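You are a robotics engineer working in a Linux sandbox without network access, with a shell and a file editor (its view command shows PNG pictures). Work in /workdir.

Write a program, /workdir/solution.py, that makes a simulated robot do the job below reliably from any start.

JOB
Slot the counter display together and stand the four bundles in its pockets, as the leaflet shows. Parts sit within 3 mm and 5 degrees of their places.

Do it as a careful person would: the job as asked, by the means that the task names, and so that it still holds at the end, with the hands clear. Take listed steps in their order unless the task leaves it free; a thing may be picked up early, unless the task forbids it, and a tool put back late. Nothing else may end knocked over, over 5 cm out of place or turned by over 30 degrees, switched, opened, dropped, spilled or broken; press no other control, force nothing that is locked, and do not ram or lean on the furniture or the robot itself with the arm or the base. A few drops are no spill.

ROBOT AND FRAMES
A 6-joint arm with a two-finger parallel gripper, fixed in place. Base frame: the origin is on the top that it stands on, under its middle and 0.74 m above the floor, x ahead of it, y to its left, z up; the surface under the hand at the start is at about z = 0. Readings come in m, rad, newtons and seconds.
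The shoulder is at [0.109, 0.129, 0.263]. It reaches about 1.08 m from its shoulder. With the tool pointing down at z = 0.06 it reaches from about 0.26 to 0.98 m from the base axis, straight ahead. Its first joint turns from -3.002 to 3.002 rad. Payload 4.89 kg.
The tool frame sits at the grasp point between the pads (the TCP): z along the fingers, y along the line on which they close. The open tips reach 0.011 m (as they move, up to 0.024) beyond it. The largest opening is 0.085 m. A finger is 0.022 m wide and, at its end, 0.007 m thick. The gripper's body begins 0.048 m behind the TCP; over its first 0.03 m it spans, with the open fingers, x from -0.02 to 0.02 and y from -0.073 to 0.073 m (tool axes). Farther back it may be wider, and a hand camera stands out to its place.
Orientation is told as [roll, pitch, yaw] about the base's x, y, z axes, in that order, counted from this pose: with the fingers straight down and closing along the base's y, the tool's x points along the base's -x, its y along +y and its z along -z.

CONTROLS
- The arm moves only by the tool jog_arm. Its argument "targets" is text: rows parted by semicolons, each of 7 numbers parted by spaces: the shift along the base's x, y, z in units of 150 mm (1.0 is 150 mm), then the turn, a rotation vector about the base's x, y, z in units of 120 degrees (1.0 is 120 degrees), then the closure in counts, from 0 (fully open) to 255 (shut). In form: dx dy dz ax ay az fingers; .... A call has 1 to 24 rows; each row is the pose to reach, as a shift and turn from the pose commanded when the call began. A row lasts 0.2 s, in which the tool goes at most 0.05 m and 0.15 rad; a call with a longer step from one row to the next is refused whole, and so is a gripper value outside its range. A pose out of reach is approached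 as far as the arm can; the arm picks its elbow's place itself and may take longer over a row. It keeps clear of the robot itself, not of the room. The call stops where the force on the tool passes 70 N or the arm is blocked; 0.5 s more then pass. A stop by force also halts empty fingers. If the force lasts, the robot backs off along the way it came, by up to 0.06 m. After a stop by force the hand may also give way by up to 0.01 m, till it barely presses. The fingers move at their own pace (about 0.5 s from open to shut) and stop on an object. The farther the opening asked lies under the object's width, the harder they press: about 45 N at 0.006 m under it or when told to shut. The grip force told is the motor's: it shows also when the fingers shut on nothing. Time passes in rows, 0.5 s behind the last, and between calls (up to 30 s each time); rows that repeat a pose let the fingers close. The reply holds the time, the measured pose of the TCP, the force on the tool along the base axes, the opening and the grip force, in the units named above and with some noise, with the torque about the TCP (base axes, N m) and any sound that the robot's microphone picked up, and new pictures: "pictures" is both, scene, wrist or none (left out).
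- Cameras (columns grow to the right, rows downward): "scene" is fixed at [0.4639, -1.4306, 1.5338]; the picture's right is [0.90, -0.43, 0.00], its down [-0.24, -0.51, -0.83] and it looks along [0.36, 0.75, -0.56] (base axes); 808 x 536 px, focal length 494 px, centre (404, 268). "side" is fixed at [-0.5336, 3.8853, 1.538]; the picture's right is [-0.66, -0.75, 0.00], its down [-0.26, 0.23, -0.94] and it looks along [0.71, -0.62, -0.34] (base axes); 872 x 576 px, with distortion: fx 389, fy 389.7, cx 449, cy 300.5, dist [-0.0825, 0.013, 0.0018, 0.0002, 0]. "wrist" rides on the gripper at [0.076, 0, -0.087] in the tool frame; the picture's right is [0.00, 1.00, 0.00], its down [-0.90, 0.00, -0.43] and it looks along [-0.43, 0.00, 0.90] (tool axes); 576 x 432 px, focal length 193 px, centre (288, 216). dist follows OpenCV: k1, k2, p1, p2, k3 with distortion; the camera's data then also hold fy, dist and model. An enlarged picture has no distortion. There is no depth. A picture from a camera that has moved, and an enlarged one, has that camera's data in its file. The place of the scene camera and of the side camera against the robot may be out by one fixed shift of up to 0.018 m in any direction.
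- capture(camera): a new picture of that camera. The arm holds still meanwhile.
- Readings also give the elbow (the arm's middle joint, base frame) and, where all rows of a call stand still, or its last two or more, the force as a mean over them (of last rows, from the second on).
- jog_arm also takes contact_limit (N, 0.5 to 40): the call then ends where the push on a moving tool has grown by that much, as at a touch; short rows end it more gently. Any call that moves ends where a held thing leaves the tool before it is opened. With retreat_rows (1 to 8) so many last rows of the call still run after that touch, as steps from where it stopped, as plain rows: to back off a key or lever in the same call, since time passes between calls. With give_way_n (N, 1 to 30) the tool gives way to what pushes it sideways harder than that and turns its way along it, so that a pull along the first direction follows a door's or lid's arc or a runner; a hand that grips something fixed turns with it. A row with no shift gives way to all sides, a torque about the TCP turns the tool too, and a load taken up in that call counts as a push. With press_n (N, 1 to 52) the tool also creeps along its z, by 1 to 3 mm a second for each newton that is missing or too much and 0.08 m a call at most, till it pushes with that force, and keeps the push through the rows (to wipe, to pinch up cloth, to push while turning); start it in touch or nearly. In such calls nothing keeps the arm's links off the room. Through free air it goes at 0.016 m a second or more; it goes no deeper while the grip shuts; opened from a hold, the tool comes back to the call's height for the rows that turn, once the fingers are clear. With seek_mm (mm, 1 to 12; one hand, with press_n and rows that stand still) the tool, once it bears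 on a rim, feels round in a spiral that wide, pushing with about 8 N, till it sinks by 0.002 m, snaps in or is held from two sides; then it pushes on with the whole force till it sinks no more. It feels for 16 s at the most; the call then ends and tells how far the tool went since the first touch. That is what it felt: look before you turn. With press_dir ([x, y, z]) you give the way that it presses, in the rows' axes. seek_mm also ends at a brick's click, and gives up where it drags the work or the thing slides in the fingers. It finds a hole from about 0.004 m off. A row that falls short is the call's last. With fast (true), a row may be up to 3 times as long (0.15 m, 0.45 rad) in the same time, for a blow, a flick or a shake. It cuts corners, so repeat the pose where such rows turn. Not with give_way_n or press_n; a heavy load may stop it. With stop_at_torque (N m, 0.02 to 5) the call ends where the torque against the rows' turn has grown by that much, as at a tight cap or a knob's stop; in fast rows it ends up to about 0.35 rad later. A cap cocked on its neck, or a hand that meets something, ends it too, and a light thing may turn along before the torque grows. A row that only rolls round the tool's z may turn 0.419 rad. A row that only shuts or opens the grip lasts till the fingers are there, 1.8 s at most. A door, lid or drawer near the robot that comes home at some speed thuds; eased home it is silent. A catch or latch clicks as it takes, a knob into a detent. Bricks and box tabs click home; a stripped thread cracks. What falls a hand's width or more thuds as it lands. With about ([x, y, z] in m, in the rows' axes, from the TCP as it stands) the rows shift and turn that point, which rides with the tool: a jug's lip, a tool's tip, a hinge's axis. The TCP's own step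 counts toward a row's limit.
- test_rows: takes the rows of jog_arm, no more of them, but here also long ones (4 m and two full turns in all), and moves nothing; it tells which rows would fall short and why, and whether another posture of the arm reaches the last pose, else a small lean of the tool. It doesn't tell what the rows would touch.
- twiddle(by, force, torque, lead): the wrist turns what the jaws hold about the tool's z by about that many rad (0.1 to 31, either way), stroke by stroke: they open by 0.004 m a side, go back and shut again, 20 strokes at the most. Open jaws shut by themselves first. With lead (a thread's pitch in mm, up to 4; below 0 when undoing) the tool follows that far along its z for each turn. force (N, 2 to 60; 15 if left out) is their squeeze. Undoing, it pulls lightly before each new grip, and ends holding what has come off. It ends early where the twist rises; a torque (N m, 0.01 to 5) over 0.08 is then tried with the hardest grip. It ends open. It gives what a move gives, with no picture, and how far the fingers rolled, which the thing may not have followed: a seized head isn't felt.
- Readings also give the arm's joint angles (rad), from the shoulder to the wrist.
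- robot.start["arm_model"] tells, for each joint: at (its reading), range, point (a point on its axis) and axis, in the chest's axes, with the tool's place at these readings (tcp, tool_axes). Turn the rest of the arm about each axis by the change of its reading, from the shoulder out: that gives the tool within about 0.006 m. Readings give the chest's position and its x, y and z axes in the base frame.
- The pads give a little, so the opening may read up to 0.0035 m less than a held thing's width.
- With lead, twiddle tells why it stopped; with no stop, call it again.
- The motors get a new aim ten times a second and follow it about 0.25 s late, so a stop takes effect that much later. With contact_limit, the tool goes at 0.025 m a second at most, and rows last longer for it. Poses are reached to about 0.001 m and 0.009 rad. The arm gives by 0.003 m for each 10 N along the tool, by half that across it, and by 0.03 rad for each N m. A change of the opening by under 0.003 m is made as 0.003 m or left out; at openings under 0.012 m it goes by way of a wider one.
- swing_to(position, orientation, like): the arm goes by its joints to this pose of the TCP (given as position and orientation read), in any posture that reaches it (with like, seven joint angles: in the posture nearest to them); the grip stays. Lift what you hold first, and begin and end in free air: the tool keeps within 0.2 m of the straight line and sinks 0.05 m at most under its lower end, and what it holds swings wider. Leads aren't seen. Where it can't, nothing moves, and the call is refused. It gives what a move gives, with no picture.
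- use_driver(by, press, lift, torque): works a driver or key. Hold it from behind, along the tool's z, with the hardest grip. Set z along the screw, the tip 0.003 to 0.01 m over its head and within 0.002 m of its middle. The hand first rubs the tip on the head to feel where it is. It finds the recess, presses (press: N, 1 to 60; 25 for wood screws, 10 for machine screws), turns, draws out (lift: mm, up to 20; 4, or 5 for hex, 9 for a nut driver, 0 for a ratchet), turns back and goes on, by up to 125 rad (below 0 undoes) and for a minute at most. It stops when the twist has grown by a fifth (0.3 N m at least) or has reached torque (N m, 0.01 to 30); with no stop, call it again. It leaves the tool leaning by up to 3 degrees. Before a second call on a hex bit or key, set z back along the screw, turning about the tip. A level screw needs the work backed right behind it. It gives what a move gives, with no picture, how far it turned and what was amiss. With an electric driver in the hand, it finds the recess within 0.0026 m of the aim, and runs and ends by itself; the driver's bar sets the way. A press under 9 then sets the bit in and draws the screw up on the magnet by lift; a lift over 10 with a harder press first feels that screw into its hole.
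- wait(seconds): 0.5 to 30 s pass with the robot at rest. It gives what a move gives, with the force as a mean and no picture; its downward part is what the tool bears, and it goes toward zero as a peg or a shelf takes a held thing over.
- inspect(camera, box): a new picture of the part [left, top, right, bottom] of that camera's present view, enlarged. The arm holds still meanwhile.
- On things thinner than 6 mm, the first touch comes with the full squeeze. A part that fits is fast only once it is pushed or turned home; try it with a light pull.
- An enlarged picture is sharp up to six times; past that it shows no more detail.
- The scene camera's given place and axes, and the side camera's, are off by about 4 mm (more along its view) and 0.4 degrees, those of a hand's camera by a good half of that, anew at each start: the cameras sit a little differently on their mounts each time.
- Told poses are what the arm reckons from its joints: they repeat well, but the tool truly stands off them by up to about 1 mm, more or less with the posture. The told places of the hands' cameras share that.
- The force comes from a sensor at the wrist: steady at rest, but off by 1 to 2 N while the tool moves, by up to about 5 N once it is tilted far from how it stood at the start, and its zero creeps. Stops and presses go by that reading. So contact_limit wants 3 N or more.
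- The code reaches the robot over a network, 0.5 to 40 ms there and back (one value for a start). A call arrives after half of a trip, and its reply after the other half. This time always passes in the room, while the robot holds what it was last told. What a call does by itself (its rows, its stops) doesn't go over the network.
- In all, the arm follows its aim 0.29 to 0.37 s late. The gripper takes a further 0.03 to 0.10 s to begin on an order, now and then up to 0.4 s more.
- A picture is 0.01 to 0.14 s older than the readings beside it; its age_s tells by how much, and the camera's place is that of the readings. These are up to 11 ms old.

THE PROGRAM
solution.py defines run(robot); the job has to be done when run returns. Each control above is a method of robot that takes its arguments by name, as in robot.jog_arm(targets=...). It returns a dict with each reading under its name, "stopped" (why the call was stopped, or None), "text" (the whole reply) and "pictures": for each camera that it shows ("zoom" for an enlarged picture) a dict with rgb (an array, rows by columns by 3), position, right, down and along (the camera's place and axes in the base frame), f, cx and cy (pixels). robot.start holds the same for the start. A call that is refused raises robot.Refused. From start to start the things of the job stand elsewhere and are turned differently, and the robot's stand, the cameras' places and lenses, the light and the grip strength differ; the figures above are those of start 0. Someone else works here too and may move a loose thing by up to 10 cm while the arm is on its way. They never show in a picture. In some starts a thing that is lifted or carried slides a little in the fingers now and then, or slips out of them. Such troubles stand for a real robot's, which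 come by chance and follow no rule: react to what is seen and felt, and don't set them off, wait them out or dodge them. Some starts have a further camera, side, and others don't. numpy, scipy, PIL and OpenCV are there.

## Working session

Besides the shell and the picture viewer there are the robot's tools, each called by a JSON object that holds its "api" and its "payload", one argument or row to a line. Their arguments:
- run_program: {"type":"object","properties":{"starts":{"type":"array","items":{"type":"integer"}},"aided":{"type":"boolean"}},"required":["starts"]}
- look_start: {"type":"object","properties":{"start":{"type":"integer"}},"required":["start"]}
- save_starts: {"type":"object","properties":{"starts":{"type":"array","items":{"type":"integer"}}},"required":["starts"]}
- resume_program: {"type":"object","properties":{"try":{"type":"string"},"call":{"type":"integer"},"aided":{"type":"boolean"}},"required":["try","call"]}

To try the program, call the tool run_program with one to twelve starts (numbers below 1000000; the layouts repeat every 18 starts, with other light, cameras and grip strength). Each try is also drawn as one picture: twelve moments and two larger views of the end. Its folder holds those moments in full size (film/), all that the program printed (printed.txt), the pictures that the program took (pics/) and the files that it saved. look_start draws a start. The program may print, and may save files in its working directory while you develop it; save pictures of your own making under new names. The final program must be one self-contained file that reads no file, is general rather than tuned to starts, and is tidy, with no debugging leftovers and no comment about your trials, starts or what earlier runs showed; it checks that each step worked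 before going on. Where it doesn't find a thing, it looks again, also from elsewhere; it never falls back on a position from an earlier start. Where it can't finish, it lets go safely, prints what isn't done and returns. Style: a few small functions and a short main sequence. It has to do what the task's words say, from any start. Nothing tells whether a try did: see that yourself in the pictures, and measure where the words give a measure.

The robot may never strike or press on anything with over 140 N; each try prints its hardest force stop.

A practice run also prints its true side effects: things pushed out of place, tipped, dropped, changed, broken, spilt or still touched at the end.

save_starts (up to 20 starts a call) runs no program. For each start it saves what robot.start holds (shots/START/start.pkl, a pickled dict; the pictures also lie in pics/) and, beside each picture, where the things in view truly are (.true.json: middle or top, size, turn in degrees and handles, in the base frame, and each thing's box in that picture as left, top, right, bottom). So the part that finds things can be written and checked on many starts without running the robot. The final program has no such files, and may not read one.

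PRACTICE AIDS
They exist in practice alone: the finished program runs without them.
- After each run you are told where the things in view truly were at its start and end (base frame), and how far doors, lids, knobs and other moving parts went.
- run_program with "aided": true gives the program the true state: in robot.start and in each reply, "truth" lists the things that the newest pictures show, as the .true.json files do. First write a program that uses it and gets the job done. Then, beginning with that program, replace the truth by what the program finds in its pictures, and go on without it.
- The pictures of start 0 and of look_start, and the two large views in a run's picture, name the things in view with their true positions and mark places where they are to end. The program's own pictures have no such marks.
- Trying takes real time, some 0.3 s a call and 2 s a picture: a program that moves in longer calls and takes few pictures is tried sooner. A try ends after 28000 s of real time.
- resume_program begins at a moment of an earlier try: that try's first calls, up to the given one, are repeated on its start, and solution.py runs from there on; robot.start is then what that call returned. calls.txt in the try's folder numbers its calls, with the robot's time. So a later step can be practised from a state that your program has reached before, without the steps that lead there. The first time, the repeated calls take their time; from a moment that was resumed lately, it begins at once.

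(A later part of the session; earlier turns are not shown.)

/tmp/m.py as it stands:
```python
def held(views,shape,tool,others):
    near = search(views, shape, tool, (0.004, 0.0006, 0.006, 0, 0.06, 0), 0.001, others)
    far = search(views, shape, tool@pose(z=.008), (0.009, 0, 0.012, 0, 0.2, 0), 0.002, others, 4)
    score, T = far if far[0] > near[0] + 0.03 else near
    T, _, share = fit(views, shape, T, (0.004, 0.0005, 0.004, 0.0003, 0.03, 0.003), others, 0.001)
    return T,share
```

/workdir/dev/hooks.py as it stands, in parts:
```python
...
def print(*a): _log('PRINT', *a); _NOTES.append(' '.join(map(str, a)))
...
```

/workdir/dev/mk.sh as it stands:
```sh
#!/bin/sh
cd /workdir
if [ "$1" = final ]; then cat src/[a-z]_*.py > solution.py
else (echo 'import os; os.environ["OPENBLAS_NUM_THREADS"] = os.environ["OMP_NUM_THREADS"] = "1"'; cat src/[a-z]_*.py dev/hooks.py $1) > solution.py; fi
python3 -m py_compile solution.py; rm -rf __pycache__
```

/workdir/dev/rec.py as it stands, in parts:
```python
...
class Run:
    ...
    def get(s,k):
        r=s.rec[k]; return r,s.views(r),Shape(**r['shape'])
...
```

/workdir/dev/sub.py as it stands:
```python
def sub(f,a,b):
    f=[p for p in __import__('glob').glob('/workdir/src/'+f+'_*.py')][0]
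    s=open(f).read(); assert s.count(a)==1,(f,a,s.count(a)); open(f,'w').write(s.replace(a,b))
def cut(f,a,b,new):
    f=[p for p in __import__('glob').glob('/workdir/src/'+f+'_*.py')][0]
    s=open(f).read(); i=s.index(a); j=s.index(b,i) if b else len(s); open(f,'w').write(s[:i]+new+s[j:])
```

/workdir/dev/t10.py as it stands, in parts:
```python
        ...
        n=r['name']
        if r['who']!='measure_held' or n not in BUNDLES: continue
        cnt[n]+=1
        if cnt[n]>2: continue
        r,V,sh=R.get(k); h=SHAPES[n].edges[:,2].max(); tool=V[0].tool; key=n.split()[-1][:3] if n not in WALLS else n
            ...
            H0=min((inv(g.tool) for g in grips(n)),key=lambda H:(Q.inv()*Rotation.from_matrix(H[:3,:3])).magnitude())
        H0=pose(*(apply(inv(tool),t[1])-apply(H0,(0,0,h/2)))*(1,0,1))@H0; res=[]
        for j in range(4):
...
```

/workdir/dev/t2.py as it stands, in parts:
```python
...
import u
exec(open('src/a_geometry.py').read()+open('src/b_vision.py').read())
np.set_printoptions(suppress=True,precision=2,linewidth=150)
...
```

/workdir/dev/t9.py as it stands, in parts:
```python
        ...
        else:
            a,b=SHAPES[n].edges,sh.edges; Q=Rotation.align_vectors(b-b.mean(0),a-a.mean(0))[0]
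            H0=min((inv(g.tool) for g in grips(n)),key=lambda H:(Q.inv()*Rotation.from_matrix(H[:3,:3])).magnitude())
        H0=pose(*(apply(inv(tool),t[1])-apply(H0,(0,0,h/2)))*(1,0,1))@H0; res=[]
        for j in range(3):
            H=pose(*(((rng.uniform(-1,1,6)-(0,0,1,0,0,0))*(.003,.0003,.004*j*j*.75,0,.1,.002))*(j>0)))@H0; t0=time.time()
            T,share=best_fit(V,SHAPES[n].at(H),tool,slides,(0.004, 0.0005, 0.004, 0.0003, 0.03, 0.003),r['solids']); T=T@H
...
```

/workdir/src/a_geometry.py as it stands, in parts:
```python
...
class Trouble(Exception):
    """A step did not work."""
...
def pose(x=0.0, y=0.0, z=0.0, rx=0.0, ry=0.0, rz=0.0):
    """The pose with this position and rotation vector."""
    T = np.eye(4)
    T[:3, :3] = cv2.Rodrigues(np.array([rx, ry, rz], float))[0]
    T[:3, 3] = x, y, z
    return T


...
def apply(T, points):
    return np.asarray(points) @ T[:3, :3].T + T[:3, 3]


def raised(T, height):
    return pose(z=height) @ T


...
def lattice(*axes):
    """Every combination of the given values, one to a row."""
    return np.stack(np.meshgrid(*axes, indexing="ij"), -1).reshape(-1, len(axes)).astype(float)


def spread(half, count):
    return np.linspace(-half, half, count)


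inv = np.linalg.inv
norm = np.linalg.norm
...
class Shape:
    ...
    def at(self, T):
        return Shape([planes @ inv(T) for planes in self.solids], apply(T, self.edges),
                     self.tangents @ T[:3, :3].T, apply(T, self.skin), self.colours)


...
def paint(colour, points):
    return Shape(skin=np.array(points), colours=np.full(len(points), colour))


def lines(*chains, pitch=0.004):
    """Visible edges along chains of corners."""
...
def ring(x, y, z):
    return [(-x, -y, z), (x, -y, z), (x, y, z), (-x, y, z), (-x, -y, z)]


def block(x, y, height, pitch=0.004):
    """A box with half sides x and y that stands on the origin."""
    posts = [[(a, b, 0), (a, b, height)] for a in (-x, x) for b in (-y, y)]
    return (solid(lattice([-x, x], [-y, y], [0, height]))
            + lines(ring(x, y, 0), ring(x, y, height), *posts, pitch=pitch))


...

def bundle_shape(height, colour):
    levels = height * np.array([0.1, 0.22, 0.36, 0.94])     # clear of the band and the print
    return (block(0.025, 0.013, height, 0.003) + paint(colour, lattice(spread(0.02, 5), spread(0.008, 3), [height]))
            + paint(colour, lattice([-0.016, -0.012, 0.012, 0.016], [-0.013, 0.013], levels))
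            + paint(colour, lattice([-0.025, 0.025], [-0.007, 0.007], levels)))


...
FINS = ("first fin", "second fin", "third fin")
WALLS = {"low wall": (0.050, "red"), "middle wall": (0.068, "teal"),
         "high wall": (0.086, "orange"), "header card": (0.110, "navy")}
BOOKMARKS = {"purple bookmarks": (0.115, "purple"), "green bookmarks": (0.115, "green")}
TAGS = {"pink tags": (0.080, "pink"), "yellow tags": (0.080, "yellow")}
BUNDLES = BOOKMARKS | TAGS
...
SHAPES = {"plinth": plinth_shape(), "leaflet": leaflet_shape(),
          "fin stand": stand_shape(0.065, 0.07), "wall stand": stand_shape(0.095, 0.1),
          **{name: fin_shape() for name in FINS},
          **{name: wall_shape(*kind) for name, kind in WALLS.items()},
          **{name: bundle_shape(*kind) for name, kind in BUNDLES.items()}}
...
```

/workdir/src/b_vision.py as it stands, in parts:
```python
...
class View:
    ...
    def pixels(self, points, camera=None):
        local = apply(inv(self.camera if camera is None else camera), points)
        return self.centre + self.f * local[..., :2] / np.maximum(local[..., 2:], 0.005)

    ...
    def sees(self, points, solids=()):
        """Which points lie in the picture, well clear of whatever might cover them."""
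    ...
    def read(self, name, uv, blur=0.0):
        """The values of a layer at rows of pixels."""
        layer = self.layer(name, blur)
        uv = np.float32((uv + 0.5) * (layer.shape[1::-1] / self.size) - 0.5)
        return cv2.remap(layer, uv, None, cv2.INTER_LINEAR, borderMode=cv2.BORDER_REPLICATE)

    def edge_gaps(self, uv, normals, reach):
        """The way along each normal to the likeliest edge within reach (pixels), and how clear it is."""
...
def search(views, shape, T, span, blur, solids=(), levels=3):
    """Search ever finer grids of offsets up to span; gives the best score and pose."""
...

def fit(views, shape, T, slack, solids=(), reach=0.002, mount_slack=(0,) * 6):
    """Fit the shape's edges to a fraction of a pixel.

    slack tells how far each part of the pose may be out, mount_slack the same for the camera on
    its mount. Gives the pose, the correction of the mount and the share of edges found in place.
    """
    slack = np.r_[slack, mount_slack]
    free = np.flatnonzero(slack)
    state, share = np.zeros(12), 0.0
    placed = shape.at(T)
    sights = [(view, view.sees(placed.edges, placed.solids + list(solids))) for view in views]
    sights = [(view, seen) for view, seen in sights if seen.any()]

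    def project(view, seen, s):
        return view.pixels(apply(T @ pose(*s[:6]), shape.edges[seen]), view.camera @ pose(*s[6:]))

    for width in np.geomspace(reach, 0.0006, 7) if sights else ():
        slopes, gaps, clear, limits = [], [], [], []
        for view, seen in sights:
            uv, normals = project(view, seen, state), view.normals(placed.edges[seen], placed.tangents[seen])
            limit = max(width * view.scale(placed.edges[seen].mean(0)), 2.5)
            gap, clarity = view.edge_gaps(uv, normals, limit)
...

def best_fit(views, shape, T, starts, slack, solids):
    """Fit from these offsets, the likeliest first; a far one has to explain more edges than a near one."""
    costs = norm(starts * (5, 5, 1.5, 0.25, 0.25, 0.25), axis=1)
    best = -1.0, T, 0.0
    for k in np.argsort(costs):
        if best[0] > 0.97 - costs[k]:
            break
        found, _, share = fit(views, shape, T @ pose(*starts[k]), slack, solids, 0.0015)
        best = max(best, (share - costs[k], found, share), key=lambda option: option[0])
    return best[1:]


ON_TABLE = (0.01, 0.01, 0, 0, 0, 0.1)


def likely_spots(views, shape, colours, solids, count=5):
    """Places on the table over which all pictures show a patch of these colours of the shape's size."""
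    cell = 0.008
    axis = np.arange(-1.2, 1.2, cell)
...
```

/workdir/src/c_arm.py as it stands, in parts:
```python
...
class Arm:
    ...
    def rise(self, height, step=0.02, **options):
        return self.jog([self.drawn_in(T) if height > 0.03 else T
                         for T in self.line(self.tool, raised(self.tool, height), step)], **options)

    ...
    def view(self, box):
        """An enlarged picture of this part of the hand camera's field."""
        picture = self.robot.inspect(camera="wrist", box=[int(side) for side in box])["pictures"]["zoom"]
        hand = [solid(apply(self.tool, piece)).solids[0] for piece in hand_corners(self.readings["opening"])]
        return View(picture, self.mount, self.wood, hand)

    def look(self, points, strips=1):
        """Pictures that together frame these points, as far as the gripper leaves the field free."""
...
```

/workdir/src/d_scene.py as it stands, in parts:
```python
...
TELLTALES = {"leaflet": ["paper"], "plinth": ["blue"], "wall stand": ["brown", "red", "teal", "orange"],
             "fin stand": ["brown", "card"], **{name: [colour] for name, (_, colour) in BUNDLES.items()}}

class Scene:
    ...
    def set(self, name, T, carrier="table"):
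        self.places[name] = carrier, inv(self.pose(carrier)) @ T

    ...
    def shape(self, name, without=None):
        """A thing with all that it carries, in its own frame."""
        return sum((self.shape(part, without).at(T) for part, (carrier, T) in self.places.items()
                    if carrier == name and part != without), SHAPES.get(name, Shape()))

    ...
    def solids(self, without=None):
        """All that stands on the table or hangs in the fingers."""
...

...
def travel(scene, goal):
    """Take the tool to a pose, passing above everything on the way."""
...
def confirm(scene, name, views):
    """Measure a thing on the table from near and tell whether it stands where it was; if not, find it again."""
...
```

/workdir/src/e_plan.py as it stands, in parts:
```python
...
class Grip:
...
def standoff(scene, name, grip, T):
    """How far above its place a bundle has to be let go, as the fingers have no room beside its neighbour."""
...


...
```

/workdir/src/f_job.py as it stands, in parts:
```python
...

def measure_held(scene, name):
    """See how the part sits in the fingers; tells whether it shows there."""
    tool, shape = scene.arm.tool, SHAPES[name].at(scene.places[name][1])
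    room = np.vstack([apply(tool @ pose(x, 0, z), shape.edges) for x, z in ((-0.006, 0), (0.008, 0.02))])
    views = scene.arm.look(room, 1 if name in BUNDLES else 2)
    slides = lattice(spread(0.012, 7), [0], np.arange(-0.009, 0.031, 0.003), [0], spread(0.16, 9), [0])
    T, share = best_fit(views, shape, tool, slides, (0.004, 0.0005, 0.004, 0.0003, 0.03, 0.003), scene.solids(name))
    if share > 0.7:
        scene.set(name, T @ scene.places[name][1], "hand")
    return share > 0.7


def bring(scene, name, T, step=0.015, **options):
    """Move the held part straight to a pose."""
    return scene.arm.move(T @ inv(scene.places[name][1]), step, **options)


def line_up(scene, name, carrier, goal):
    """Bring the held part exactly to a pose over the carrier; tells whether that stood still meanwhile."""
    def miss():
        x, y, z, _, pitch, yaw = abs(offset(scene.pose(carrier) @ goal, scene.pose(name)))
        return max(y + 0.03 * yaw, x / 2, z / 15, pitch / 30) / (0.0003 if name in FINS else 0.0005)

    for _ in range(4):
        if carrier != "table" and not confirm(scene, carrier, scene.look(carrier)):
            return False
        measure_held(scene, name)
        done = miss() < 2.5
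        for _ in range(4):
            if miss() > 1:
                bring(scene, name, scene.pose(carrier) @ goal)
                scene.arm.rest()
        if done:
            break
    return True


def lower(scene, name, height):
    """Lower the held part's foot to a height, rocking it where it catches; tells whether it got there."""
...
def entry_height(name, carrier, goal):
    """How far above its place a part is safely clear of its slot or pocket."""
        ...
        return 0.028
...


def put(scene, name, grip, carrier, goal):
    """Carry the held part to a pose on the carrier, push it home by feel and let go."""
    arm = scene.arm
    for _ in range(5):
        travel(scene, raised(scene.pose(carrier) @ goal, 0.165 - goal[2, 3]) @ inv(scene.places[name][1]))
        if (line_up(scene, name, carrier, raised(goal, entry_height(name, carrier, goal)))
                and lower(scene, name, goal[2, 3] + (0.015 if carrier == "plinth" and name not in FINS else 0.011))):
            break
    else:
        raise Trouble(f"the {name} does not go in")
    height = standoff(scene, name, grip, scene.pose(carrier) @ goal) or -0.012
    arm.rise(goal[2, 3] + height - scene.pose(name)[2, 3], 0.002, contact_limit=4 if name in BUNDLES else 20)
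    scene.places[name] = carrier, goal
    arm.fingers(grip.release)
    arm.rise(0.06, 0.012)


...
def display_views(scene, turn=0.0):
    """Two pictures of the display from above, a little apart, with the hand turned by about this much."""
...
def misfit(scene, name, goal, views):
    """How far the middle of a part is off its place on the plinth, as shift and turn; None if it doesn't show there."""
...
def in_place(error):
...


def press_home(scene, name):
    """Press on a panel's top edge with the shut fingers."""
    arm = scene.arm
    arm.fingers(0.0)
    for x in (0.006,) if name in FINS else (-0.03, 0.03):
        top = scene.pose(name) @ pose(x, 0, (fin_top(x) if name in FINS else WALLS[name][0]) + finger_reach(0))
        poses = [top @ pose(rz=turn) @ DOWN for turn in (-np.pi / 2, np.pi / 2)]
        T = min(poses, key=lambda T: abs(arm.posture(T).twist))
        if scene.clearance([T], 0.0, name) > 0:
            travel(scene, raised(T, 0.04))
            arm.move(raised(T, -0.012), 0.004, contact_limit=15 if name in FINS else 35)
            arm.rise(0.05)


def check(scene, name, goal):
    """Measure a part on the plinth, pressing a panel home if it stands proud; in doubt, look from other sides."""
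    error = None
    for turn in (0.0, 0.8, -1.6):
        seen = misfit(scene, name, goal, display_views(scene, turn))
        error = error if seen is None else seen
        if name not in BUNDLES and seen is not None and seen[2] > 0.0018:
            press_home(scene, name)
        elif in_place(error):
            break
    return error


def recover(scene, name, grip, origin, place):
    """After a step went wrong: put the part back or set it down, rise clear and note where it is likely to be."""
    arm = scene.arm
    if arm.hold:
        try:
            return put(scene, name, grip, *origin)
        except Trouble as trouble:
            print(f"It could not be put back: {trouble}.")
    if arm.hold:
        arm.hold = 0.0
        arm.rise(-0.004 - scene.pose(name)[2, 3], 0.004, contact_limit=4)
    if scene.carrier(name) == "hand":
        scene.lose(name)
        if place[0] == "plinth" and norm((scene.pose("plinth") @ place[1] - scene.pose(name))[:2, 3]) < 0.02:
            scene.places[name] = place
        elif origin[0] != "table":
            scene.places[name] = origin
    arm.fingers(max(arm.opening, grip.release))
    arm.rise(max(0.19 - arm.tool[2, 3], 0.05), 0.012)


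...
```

```bash
cd /workdir && python3 - <<'EOF'
exec(open('dev/sub.py').read())
cut('a','def bundle_shape(','            + paint(colour, lattice([-0.016','''def bundle_shape(height, colour, band):
    levels = height * np.array([0.1, 0.22, 0.36, 0.94])     # clear of the band and the print
    return (block(0.025, 0.013, height, 0.003) + lines(*[ring(0.025, 0.013, band + side) for side in (-0.011, 0.011)])
            + paint(colour, lattice(spread(0.02, 5), spread(0.008, 3), [height]))
''')
sub('a','(0.115, "purple"), "green bookmarks": (0.115, "green")','(0.115, "purple", 0.069), "green bookmarks": (0.115, "green", 0.069)')
sub('a','(0.080, "pink"), "yellow tags": (0.080, "yellow")','(0.080, "pink", 0.044), "yellow tags": (0.080, "yellow", 0.044)')
sub('b','reach=0.002, mount_slack=(0,) * 6):','reach=0.002, mount_slack=(0,) * 6, start=(0,) * 6):')
sub('b','''    """Fit the shape's edges to a fraction of a pixel.
''','''    """Fit the edges that would show at T to a fraction of a pixel, beginning at an offset from there.
''')
sub('b','''    sights = [(view, seen) for view, seen in sights if seen.any()]
''','''    sights = [(view, seen) for view, seen in sights if seen.any()]
    T = T @ pose(*start)
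''')
sub('b','fit(views, shape, T @ pose(*starts[k]), slack, solids, 0.0015)','fit(views, shape, T, slack, solids, 0.0015, start=starts[k])')
s=open('dev/t9.py').read()
s=s.replace("a,b=SHAPES[n].edges,sh.edges;","b=sh.edges[:200]; a=SHAPES[n].edges[:200];").replace(".004*j*j*.75",".004*j*(1.5 if n in FINS else .75)")
s=s.replace("            H=pose(*(((rng","            slides = lattice(spread(0.012, 7), [0], np.arange(-0.009, 0.031, 0.003), [0], np.arange(-0.04 if n in WALLS else -.16,.17,.04), [0])\n            H=pose(*(((rng").replace("-(0,0,1,0,0,0))","-(0,0,1,0,.7*(n in WALLS),0))")
open('dev/t9.py','w').write(s)
EOF
(python3 dev/t9.py 016_start17 016_start19 016_start30 016_start31 016_start34 > /tmp/a.txt &  python3 dev/t9.py 016_start33 014_start18 014_start23 014_start24 014_start25 > /tmp/b.txt; wait; cat /tmp/a.txt; echo; cat /tmp/b.txt)
```

```text
Traceback (most recent call last):
  File "/workdir/dev/t9.py", line 3, in <module>
    exec(open('dev/rec.py').read())
    ~~~~^^^^^^^^^^^^^^^^^^^^^^^^^^^
  File "<string>", line 1, in <module>
  File "<string>", line 4, in <module>
  File "<string>", line 641, in <module>
ValueError: too many values to unpack (expected 2)
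Traceback (most recent call last):
  File "/workdir/dev/t9.py", line 3, in <module>
    exec(open('dev/rec.py').read())
    ~~~~^^^^^^^^^^^^^^^^^^^^^^^^^^^
  File "<string>", line 1, in <module>
  File "<string>", line 4, in <module>
  File "<string>", line 641, in <module>
ValueError: too many values to unpack (expected 2)
```

```bash
cd /workdir && sed -i 's/for name, (_, colour) in BUNDLES.items()/for name, (_, colour, _) in BUNDLES.items()/' src/d_scene.py
(python3 dev/t9.py 016_start17 016_start19 016_start30 016_start31 016_start34 > /tmp/a.txt &  python3 dev/t9.py 016_start33 014_start18 014_start23 014_start24 014_start25 > /tmp/b.txt; wait; cat /tmp/a.txt; echo; cat /tmp/b.txt)
```

```text
016_start17 68 low wall x [-1.1  3.2  3.1] z [1.4 7.1 7.4] tilt [0.3 7.9 7.9] 0 share [1.   0.99 1.  ]
016_start17 70 low wall x [-0.3 -0.3  4. ] z [1.4 1.4 9.6] tilt [0.2 0.2 7.9] 0 share [0.99 1.   0.98]
016_start17 110 header card x [-0.4 -0.2  6.7] z [1.4 1.9 6.2] tilt [0.1 0.2 6.7] 0 share [1. 1. 1.]
016_start19 38 third fin x [-0.3 -0.3  4. ] z [0.2 0.2 9.4] tilt [0.3 0.3 7.9] 0 share [1.   0.95 0.83]
016_start19 112 header card x [0.7 6.6 2. ] z [0.  4.8 1.6] tilt [0.2 5.8 1.4] 0 share [1.   1.   0.98]
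016_start19 114 header card x [1.3 5.6 1.3] z [-0.   3.5  0.4] tilt [0.1 4.3 0.2] 0 share [1.   0.98 1.  ]
016_start31 100 yellow tags x [-0.3 -0.4 -0.3] z [-0.3  0.3 22. ] tilt [0.2 0.3 2.5] 0 share [1.   0.86 0.9 ]
016_start34 18 first fin x [-0.1  0.1 -0.1] z [0.2 1.4 0.2] tilt [0.2 5.2 0.2] 0 share [1.   0.85 0.99]
016_start34 46 third fin x [-0.  -0.   1.5] z [  0.1   0.1 -14.3] tilt [0.  0.  1.9] 0 share [1.   0.93 0.88]
016_start34 54 high wall x [-0.3 -0.3  6.9] z [-0.1 -0.   6.4] tilt [0.5 0.5 7.9] 1 share [1.   1.   0.96]
016_start34 56 high wall x [-0.3  6.8 -0.4] z [-0.3  6.7 -0. ] tilt [0.4 8.1 0.4] 0 share [1.   0.98 1.  ]
016_start34 64 middle wall x [ 0.1  3.  -0. ] z [0.6 3.9 1.6] tilt [1.9 2.1 1.9] 2 share [1.   0.98 1.  ]
016_start34 66 middle wall x [0.  7.  0.3] z [-0.4  8.9 -0.8] tilt [0.3 9.5 0.1] 0 share [1.   0.93 0.99]
fin 90 mean [0.05 0.02 0.55 0.53 0.2  0.95 3.02] std [0.6  0.45 1.87] min 0.83 tmax 9.9
wall 84 mean [ 0.23 -0.02  0.62  1.2   0.43  0.99  0.09] std [1.57 0.37 2.15] min 0.93 tmax 2.3
bookmarks 48 mean [ 0.01 -0.23 -0.12  0.3   0.12  0.98  0.54] std [0.38 0.46 0.38] min 0.86 tmax 6.1
tags 48 mean [-0.03  0.13  0.52  0.37  0.12  0.94  2.95] std [0.36 0.51 3.18] min 0.86 tmax 6.7
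card 24 mean [ 0.73 -0.14  0.77  0.93  0.    0.99  0.05] std [2.24 0.31 1.78] min 0.98 tmax 0.3

016_start33 18 first fin x [-0.8 -1.3 -0.8] z [ 1.1  1.3 -0.4] tilt [0.3 1.5 1.9] 0 share [1.   1.   0.91]
016_start33 90 low wall x [-0.2  0.   1.9] z [ 0.4 -0.3  3.3] tilt [0.3 0.5 4.2] 0 share [0.98 0.99 0.98]
016_start33 132 header card x [-0.1 -0.1  9.2] z [0.4 0.5 7.7] tilt [0.3 0.3 8.5] 0 share [0.99 0.99 0.95]
014_start18 48 high wall x [ 0.4  0.4 11. ] z [-0.7 -0.7 14.3] tilt [ 0.3  0.3 11.9] 0 share [0.99 0.99 0.97]
014_start18 60 middle wall x [-0.   0.1 11.9] z [ 0.2 -0.6 16.4] tilt [ 0.5  0.5 15. ] 1 share [1.   0.99 0.93]
014_start18 104 yellow tags x [-0.2 -0.1 -0.4] z [-1.2 -1.2  0.2] tilt [1.2 1.2 0.6] 0 share [0.83 0.85 1.  ]
014_start18 114 header card x [0.1 6.5 0. ] z [-0.7  4.8 -0.1] tilt [0.1 6.2 0.1] 0 share [1.   0.98 1.  ]
014_start18 116 header card x [0.7 8.6 0.7] z [-0.6  4.5 -0.3] tilt [0.5 7.1 0.5] 1 share [1.   0.97 1.  ]
014_start23 18 first fin x [-0.6 -0.1 -0.1] z [0.6 0.5 0.6] tilt [1.4 0.1 0.1] 0 share [0.96 0.99 0.97]
014_start23 28 second fin x [-0.2  0.4  0.1] z [ 0.8  0.4 -0.4] tilt [1.4 0.2 1.5] 0 share [0.91 0.9  0.93]
014_start23 38 third fin x [-0.5 -0.4 -0.3] z [0.7 0.4 0. ] tilt [1.4 1.4 1.6] 0 share [0.96 0.97 0.93]
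014_start23 46 high wall x [-1.5 -1.4 -1.5] z [7.4 6.7 8.2] tilt [2.4 2.4 2.2] 3 share [0.98 0.99 0.96]
014_start23 48 high wall x [-0.8 -0.7 -0.9] z [6.9 5.9 7.3] tilt [0.4 0.4 0.5] 0 share [0.97 1.   0.99]
014_start23 60 middle wall x [0.2 6.3 0.2] z [0.2 6.7 0.5] tilt [0.3 8.5 0.3] 0 share [1. 1. 1.]
014_start23 68 low wall x [-1.5 -1.5 -1.5] z [3.9 4.1 4.6] tilt [0.2 0.2 0.2] 0 share [1. 1. 1.]
014_start23 72 low wall x [-1.3 10.3 -1.4] z [ 4.2 17.4  5.1] tilt [ 3.6 12.6  3.5] 4 share [1.   0.96 1.  ]
014_start24 48 high wall x [-0.2  4.3  4.2] z [-0.4  5.1  4.1] tilt [0.1 5.6 5.5] 0 share [1.   1.   0.96]
014_start24 68 low wall x [-0.6  2.6  1. ] z [0.1 5.9 3. ] tilt [0.2 6.2 3. ] 0 share [1.   1.   0.98]
014_start24 92 pink tags x [0.2 0.  0.2] z [-0.6  2.3 -0.6] tilt [0.1 1.5 0.1] 0 share [0.96 0.93 0.99]
014_start24 98 yellow tags x [0.1 0.2 0.2] z [-1.3 -1.4 -0. ] tilt [1.4 1.4 1. ] 0 share [0.93 0.97 1.  ]
014_start24 108 header card x [0.2 4.  5.3] z [-0.7  2.4  5.2] tilt [0.3 3.7 5. ] 0 share [1.   1.   0.98]
014_start24 110 header card x [-0.2  4.7 -0.2] z [-0.5  3.8 -0.3] tilt [0.2 4.8 0.2] 0 share [1.   1.   0.96]
014_start25 18 first fin x [ 0.1  0.1 -0.3] z [1.1 1.1 4.9] tilt [0.1 0.4 0.5] 0 share [1.   1.   0.84]
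014_start25 48 high wall x [-0.2 -0.2  9.2] z [-0.3 -0.2 11.9] tilt [ 0.2  0.2 10.6] 0 share [1.   1.   0.98]
014_start25 68 low wall x [-0.1 -0.1  3.3] z [-0.2 -0.1  4.6] tilt [0.3 0.3 6.4] 0 share [1. 1. 1.]
014_start25 114 header card x [-0.2 -0.1  7.1] z [-0.5 -0.9  6.1] tilt [0.2 0.2 7. ] 0 share [1.   1.   0.98]
fin 90 mean [-0.32  0.13  0.6   0.42  0.1   0.95  2.76] std [0.38 0.42 0.57] min 0.84 tmax 8.7
wall 90 mean [0.46 0.09 1.73 1.91 0.83 0.99 0.15] std [2.5  0.34 3.7 ] min 0.93 tmax 3.8
bookmarks 60 mean [-0.05 -0.04 -0.21  0.39  0.25  0.97  0.83] std [0.38 0.36 0.52] min 0.81 tmax 6.3
tags 60 mean [-0.17 -0.03 -0.06  0.49  0.25  0.94  2.73] std [0.48 0.6  0.71] min 0.83 tmax 6.6
card 30 mean [ 1.41 -0.11  1.01  1.61  0.1   0.99  0.07] std [2.95 0.33 2.33] min 0.95 tmax 0.4
```

```bash
cd /workdir && python3 - <<'EOF'
exec(open('dev/sub.py').read())
sub('b',', start=(0,) * 6):','):')
sub('b','''    """Fit the edges that would show at T to a fraction of a pixel, beginning at an offset from there.
''','''    """Fit the shape's edges to a fraction of a pixel.
''')
sub('b','''    T = T @ pose(*start)
''','')
cut('b','def best_fit(','ON_TABLE = (0.01','''def best_fit(views, shape, T, starts, slack, solids):
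    """Fit from these offsets, the likeliest first; a far one has to explain more edges than a near one."""
    def shown(T):
        placed = shape.at(T)
        return 1 + sum(view.sees(placed.edges, placed.solids + solids).sum() for view in views)

    costs = norm(starts * (5, 5, 1.5, 0.25, 0.25, 0.25), axis=1)
    best, expected = (-1.0, T, 0.0), 0.95 * shown(T)
    for k in np.argsort(costs):
        if best[0] > 0.96 - costs[k]:
            break
        found, _, share = fit(views, shape, T @ pose(*starts[k]), slack, solids, 0.0015)
        share *= min(shown(found) / expected, 1)
        best = max(best, (share - costs[k], found, share), key=lambda option: option[0])
    return best[1:]


''')
EOF
(python3 dev/t9.py 016_start17 016_start19 016_start30 016_start31 016_start34 > /tmp/a.txt &  python3 dev/t9.py 016_start33 014_start18 014_start23 014_start24 014_start25 > /tmp/b.txt; wait; cat /tmp/a.txt; echo; cat /tmp/b.txt)
```

```text
016_start17 68 low wall x [-1.1  3.2  3.1] z [1.4 7.1 7.4] tilt [0.3 7.9 7.9] 0 share [1.   0.99 1.  ]
016_start17 70 low wall x [-0.3 -0.3  4. ] z [1.6 1.4 8. ] tilt [0.2 0.2 7.9] 0 share [0.95 0.98 0.97]
016_start17 110 header card x [-0.4 -0.2  6.7] z [1.4 1.9 6.2] tilt [0.1 0.2 6.7] 0 share [1.   0.99 1.  ]
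016_start19 48 high wall x [0.6 0.6 9. ] z [-0.9 -0.9  8.3] tilt [0.1 0.1 9.8] 0 share [1.   1.   0.97]
016_start19 112 header card x [0.7 7.  0.7] z [0.  5.2 0.3] tilt [0.2 6.2 0.1] 0 share [1.   0.98 0.99]
016_start19 114 header card x [1.3 5.6 1.3] z [-0.   3.5  0.1] tilt [0.1 4.3 0.1] 0 share [1.   0.98 1.  ]
016_start34 54 high wall x [-0.3 -0.3  6.9] z [-0.1 -0.   7.1] tilt [0.5 0.5 7.8] 1 share [1.   1.   0.98]
fin 90 mean [0.01 0.02 0.69 0.38 0.2  0.98 1.04] std [0.43 0.45 0.56] min 0.92 tmax 9.1
wall 84 mean [ 0.12 -0.03  0.52  1.11  0.43  0.99  0.06] std [1.48 0.38 1.93] min 0.95 tmax 1.0
bookmarks 48 mean [ 0.01 -0.25 -0.11  0.33  0.12  0.97  0.67] std [0.36 0.46 0.4 ] min 0.87 tmax 7.6
tags 48 mean [-0.03  0.17 -0.    0.29  0.12  0.93  3.52] std [0.36 0.53 0.58] min 0.87 tmax 7.9
card 24 mean [ 0.68 -0.13  0.74  0.89  0.    0.99  0.05] std [2.26 0.31 1.81] min 0.98 tmax 0.3

016_start33 18 first fin x [-0.8 -1.3 -0.8] z [1.1 1.3 1.1] tilt [0.3 1.5 0.3] 0 share [1. 1. 1.]
016_start33 90 low wall x [-0.2  3.7  5.7] z [ 0.4  6.3 11.6] tilt [ 0.3  7.5 10.9] 0 share [0.98 0.97 0.96]
016_start33 132 header card x [-0.1 -0.1  9.2] z [0.4 0.5 7.7] tilt [0.3 0.3 8.5] 0 share [0.99 0.99 0.95]
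014_start18 60 middle wall x [-0.   0.1 11.9] z [ 0.4 -0.6 13.2] tilt [ 0.5  0.5 15. ] 1 share [1.   1.   0.96]
014_start18 104 yellow tags x [-0.5 -0.1 -0.5] z [ 1.2 -1.2  0.6] tilt [1.3 1.2 0.8] 0 share [0.87 0.85 0.85]
014_start18 116 header card x [0.7 8.6 0.7] z [-0.6  4.8 -0.2] tilt [0.5 7.1 0.5] 1 share [1.   0.96 1.  ]
014_start23 18 first fin x [-0.7 -0.2 -0.2] z [ 1.  -0.7  0.7] tilt [1.4 1.7 0.2] 0 share [0.95 0.95 0.96]
014_start23 38 third fin x [-0.5 -0.4 -0.5] z [0.8 0.4 0.7] tilt [1.4 1.4 1.4] 0 share [1.   0.97 1.  ]
014_start23 46 high wall x [-1.5 -1.4 -1.6] z [7.4 6.7 8.2] tilt [2.4 2.4 2.2] 3 share [0.98 0.99 0.99]
014_start23 48 high wall x [-0.8 -0.7 -0.9] z [6.9 5.9 7.3] tilt [0.4 0.4 0.5] 0 share [0.97 1.   0.99]
014_start23 60 middle wall x [0.2 6.3 0.2] z [0.2 6.7 0.5] tilt [0.3 8.5 0.3] 0 share [1. 1. 1.]
014_start23 68 low wall x [-1.5 -1.5 -1.5] z [3.9 4.1 4.6] tilt [0.2 0.2 0.2] 0 share [1. 1. 1.]
014_start23 72 low wall x [-1.3 -1.4 -1.4] z [4.2 5.  5.2] tilt [3.6 3.5 3.5] 4 share [1. 1. 1.]
014_start24 28 second fin x [ 0.  -0.3  0. ] z [0.5 0.7 0.5] tilt [0.2 1.2 0.2] 0 share [1. 1. 1.]
014_start24 46 high wall x [-0.2 -0.2  4.2] z [-0.7 -0.4  2.8] tilt [0.4 0.4 5.3] 0 share [1.   1.   0.98]
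014_start24 48 high wall x [-0.2  5.1 -0.2] z [-0.4  5.9 -0.3] tilt [0.1 6.5 0.1] 0 share [1. 1. 1.]
014_start24 56 middle wall x [-0.5  2.9 -0.5] z [-0.7  3.3 -0.8] tilt [0.4 4.9 0.4] 0 share [1.   1.   0.98]
014_start24 68 low wall x [-0.6  2.6  1.7] z [0.1 5.9 4.3] tilt [0.2 6.2 4.3] 0 share [1. 1. 1.]
014_start24 98 yellow tags x [0.2 0.2 0.1] z [-1.5 -0.5 -1.4] tilt [1.4 0.5 1.4] 0 share [0.93 0.95 0.96]
014_start24 108 header card x [0.2 0.2 6. ] z [-0.7 -0.5  5.2] tilt [0.3 0.3 5.7] 0 share [1.   0.99 0.99]
014_start24 110 header card x [-0.2  4.7 -0.2] z [-0.5  3.8 -0.3] tilt [0.2 4.8 0.2] 0 share [1.   1.   0.96]
014_start25 68 low wall x [-0.1  3.2 -0.1] z [-0.2  6.8 -0.4] tilt [0.3 6.4 0.3] 0 share [1.   0.98 1.  ]
014_start25 114 header card x [-0.2  7.5  7.1] z [-0.5  5.2  6.1] tilt [0.2 7.4 7. ] 0 share [1.   0.99 0.98]
fin 90 mean [-0.32  0.11  0.61  0.42  0.1   0.98  0.72] std [0.38 0.43 0.34] min 0.87 tmax 9.5
wall 90 mean [0.24 0.08 1.53 1.79 0.83 0.99 0.09] std [1.91 0.33 2.95] min 0.96 tmax 0.9
bookmarks 60 mean [-0.02 -0.04 -0.24  0.38  0.25  0.97  1.1 ] std [0.36 0.36 0.42] min 0.86 tmax 8.3
tags 60 mean [-0.18  0.04 -0.12  0.42  0.25  0.93  3.29] std [0.49 0.58 0.65] min 0.84 tmax 8.0
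card 30 mean [ 1.34 -0.1   1.01  1.55  0.1   0.99  0.05] std [3.01 0.33 2.33] min 0.95 tmax 0.3
```

```bash
cd /workdir && python3 - <<'EOF'
exec(open('dev/sub.py').read())
sub('a','ring(0.025, 0.013, band + side)','ring(0.0252, 0.0132, band + side)')
s=open('dev/t9.py').read()
s=s.replace("H0=pose(*(apply(inv(tool),t[1])-apply(H0,(0,0,h/2)))*(1,0,1))@H0; ","").replace("range(3):","range(1):").replace("cnt[n]>2","cnt[n]>7")
open('dev/t10.py','w').write(s)
EOF
(python3 dev/t10.py 016_start17 016_start19 016_start30 016_start31 016_start34 > /tmp/a.txt &  python3 dev/t10.py 016_start33 014_start18 014_start23 014_start24 014_start25 > /tmp/b.txt; wait; cat /tmp/a.txt; echo; cat /tmp/b.txt)
```

```text
016_start17 92 pink tags x [0.1] z [5.7] tilt [0.2] 1 share [0.91]
016_start30 60 middle wall x [-1.2] z [-0.9] tilt [4.3] 6 share [0.97]
016_start30 64 middle wall x [-9.] z [1.7] tilt [13.7] 11 share [0.92]
016_start34 101 pink tags x [-1.1] z [6.6] tilt [0.2] 0 share [0.91]
fin 34 mean [-0.08 -0.02  0.7   0.35  0.21  0.98  0.91] std [0.44 0.44 0.59] min 0.88 tmax 9.9
wall 33 mean [-0.57 -0.04  0.22  2.28  2.03  0.99  0.77] std [1.58 0.37 0.86] min 0.92 tmax 2.8
bookmarks 18 mean [-0.23 -0.26 -0.28  0.41  0.17  0.96  1.6 ] std [0.49 0.5  0.45] min 0.86 tmax 8.2
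tags 16 mean [-0.09  0.21  1.63  0.6   0.12  0.9   6.51] std [0.43 0.98 1.94] min 0.83 tmax 8.7
card 8 mean [-0.07 -0.14  0.09  0.19  0.    0.99  0.11] std [0.66 0.32 0.72] min 0.96 tmax 0.3

016_start33 52 high wall x [-1.5] z [-0.9] tilt [3.6] 2 share [1.]
014_start18 94 pink tags x [0.7] z [7.3] tilt [0.2] 0 share [0.91]
014_start23 18 first fin x [-0.7] z [1.] tilt [1.4] 0 share [0.95]
014_start23 38 third fin x [-0.5] z [0.8] tilt [1.4] 0 share [1.]
014_start23 46 high wall x [-1.5] z [7.6] tilt [2.4] 3 share [0.98]
014_start23 48 high wall x [-0.8] z [7.] tilt [0.4] 0 share [0.99]
014_start23 68 low wall x [-1.4] z [3.9] tilt [0.2] 0 share [0.98]
014_start23 74 low wall x [-1.] z [5.] tilt [0.3] 0 share [0.98]
014_start24 92 pink tags x [-0.4] z [-2.1] tilt [1.] 0 share [0.88]
014_start24 98 yellow tags x [0.2] z [1.3] tilt [1.7] 0 share [0.89]
014_start24 100 yellow tags x [0.] z [-18.8] tilt [4.5] 1 share [0.89]
014_start25 104 yellow tags x [-0.] z [-20.7] tilt [4.2] 0 share [0.91]
fin 30 mean [-0.32  0.11  0.63  0.39  0.1   0.99  0.06] std [0.38 0.43 0.31] min 0.94 tmax 0.4
wall 37 mean [-0.35  0.13  0.72  1.07  0.89  0.99  0.22] std [0.53 0.33 1.95] min 0.93 tmax 3.3
bookmarks 20 mean [-0.04 -0.03 -0.37  0.47  0.25  0.97  0.81] std [0.44 0.37 0.44] min 0.86 tmax 7.8
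tags 23 mean [-0.18 -0.19 -0.85  0.88  0.22  0.9   6.62] std [0.49 0.88 6.06] min 0.83 tmax 8.3
card 10 mean [-0.07 -0.12 -0.37  0.26  0.1   1.    0.02] std [0.35 0.34 0.42] min 0.99 tmax 0.0
```

```bash
cd /workdir && cat > /tmp/r.py <<'EOF'
import sys; sys.argv=['x']
exec(open('dev/rec.py').read())
for run in ('014_start24','014_start25','016_start17'):
  R=Run(run); seen=set()
  for k,r in enumerate(R.rec):
    if r['who']=='measure_held' and r['name'] in BUNDLES and r['name'] not in seen:
        n=r['name']; seen.add(n); r,V,sh=R.get(k); b=sh.edges[:200]; a=SHAPES[n].edges[:200]; Q=Rotation.align_vectors(b-b.mean(0),a-a.mean(0))[0]
        T=r['out'][0]@pose(*(b.mean(0)-Q.apply(a.mean(0))),*Q.as_rotvec()); h=BUNDLES[n][0]; v=V[0]; c=apply(inv(T),v.camera[:3,3]); o=[]
        for z in ((0,.058,.08,h) if h>.1 else (0,.033,.055,h)):
            p=lattice([.025*np.sign(c[0])],spread(.01,7),[z]) if abs(c[0])>abs(c[1]) else lattice(spread(.022,9),[.013*np.sign(c[1])],[z])
            p=apply(T,p); uv=v.pixels(p); d=v.pixels(p+(0,0,.001))-uv; m=norm(d,axis=1)
            o.append(z*1000+np.median(v.edge_gaps(uv,d/m[:,None],7)[0]/m))
        print(n,np.round(o,1),end='; ')
EOF
python3 /tmp/r.py
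```

```text
purple bookmarks [ -0.3  58.1  80.4 114.9]; green bookmarks [ -0.1  58.   80.4 115. ]; pink tags [-0.1 33.5 56.  80. ]; yellow tags [-0.2 34.  56.  79.9]; purple bookmarks [ -0.1  58.1  80.5 114.9]; green bookmarks [  0.1  58.4  80.7 115. ]; pink tags [-0.  33.3 55.4 80. ]; yellow tags [ 0.1 33.4 55.7 80.1]; purple bookmarks [ -0.   57.   79.3 115. ]; green bookmarks [ -0.1  58.3  80.7 115. ]; pink tags [-0.  33.7 56.  80. ]; yellow tags [ 0.1 33.7 56.  80. ]; 
```

```bash
cd /workdir && python3 - <<'EOF'
exec(open('dev/sub.py').read())
sub('a','''lines(*[ring(0.0252, 0.0132, band + side) for side in (-0.011, 0.011)])''','''lines(*[ring(0.025, 0.013, z) for z in band + spread(0.0112, 2)])''')
s=open('src/a_geometry.py').read().replace('0.069)','0.0693)').replace('0.044)','0.0446)'); open('src/a_geometry.py','w').write(s)
EOF
grep -n "0.0693\|0.0446" src/*.py
(python3 dev/t10.py 016_start17 016_start19 016_start31 016_start34 > /tmp/a.txt &  python3 dev/t10.py 016_start33 014_start18 014_start23 014_start24 014_start25 > /tmp/b.txt; wait; cat /tmp/a.txt; echo; cat /tmp/b.txt) | grep "tags\|book"
```

```text
src/a_geometry.py:187:BOOKMARKS = {"purple bookmarks": (0.115, "purple", 0.0693), "green bookmarks": (0.115, "green", 0.0693)}
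src/a_geometry.py:188:TAGS = {"pink tags": (0.080, "pink", 0.0446), "yellow tags": (0.080, "yellow", 0.0446)}
016_start17 76 purple bookmarks x [-0.7] z [-0.4] tilt [1.3] 0 share [0.99]
bookmarks 18 mean [-0.13 -0.16 -0.1   0.3   0.17  0.97  1.39] std [0.48 0.39 0.33] min 0.84 tmax 8.2
tags 16 mean [-0.03  0.12 -0.13  0.28  0.12  0.99  0.02] std [0.36 0.5  0.32] min 0.97 tmax 0.0
014_start25 104 yellow tags x [0.4] z [-1.2] tilt [1.6] 0 share [0.98]
bookmarks 20 mean [-0.08 -0.05 -0.03  0.27  0.25  0.96  1.25] std [0.32 0.35 0.55] min 0.82 tmax 8.3
tags 23 mean [-0.16  0.   -0.25  0.39  0.22  0.99  0.07] std [0.42 0.56 0.41] min 0.94 tmax 0.3
```

```bash
cd /workdir && python3 - <<'EOF'
exec(open('dev/sub.py').read())
cut('f','def measure_held(','def bring(','''def measure_held(scene, name, grip):
    """See how far the part has slid in the fingers; tells whether it shows there."""
    tool, shape = scene.arm.tool, SHAPES[name].at(inv(grip.tool))
    room = np.vstack([apply(tool @ pose(x, 0, z), shape.edges) for x, z in ((-0.006, 0), (0.008, 0.02))])
    views = scene.arm.look(room, 1 if name in BUNDLES else 2)
    swings = np.arange(-0.04 if name in WALLS else -0.16, 0.17, 0.04)   # a wall's weight turns it one way only
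    slides = lattice(spread(0.012, 7), [0], np.arange(-0.006, 0.031, 0.003), [0], swings, [0])
    T, share = best_fit(views, shape, tool, slides, (0.004, 0.0005, 0.004, 0.0003, 0.03, 0.003), scene.solids(name))
    if share > 0.7:
        scene.set(name, T @ inv(grip.tool), "hand")
    return share > 0.7


''')
sub('f','def line_up(scene, name, carrier, goal):','def line_up(scene, name, grip, carrier, goal):')
sub('f','tells whether that stood still meanwhile."""','tells whether both could be measured."""')
sub('f','''        if carrier != "table" and not confirm(scene, carrier, scene.look(carrier)):
            return False
        measure_held(scene, name)
''','''        steady = carrier == "table" or confirm(scene, carrier, scene.look(carrier))
        if not (steady and measure_held(scene, name, grip)):
            return False
''')
cut('f','''        if (line_up(scene, name, carrier''','''    arm.rise(goal[2, 3] + height''','''        if not line_up(scene, name, grip, carrier, raised(goal, entry_height(name, carrier, goal))):
            continue
        if lower(scene, name, goal[2, 3] + (0.015 if carrier == "plinth" and name not in FINS else 0.011)):
            break
        if not arm.rise(0.03, 0.004, contact_limit=3):     # wedged: pulling on would lift the display
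            break
    else:
        raise Trouble(f"the {name} does not go in")
    held = Grip(inv(scene.places[name][1]), grip.width)
    height = standoff(scene, name, held, scene.pose(carrier) @ goal) or -0.012
''')
sub('f','travel(scene, raised(T, 0.04))','travel(scene, raised(T, 0.055))')
cut('f','def check(','def recover(','''def check(scene, name, goal):
    """Measure a part on the plinth. Unless it clearly sits, press a panel home and look from another side."""
    error = misfit(scene, name, goal, display_views(scene))
    for turn in (0.8, -1.6):
        if in_place(error) and error[2] < 0.0018:
            break
        if name not in BUNDLES:
            press_home(scene, name)
        error = misfit(scene, name, goal, display_views(scene, turn))
    return error


''')
EOF
dev/mk.sh; grep -h MISFIT runs/016_start{17,19,31,33,34}/log.txt | python3 -c "
import sys,re,collections,numpy as np
np.set_printoptions(suppress=True,precision=1,linewidth=170)
D=collections.defaultdict(list)
for l in sys.stdin:
    m=re.search(r'MISFIT (.*) \[(.*)\]',l)
    if m: D[m[1].split()[-1]].append(np.array(m[2].split(),float))
    else: print(l)
for k,v in D.items(): v=np.array(v); print(k,len(v),v.min(0),v.max(0))
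"
```

```text
fin 30 [-0.7 -1.5 -1.1 -0.6 -0.3 -0.8] [0.5 1.8 1.8 0.8 0.3 0.8]
wall 30 [-0.8 -0.7 -1.3 -1.1 -0.5 -0.3] [1.  0.7 1.9 0.2 0.4 0.2]
bookmarks 20 [-0.8 -0.9 -0.6 -0.8 -1.1 -0.6] [1.9 0.9 1.  0.7 0.4 0.6]
tags 20 [-0.9 -0.9 -0.6 -1.4 -1.6 -0.7] [1.8 1.2 1.  0.8 1.8 0.6]
card 10 [-1.6 -0.2 -0.1 -0.1 -0.5 -0.4] [1.5 0.6 1.2 0.1 0.1 0.1]
```

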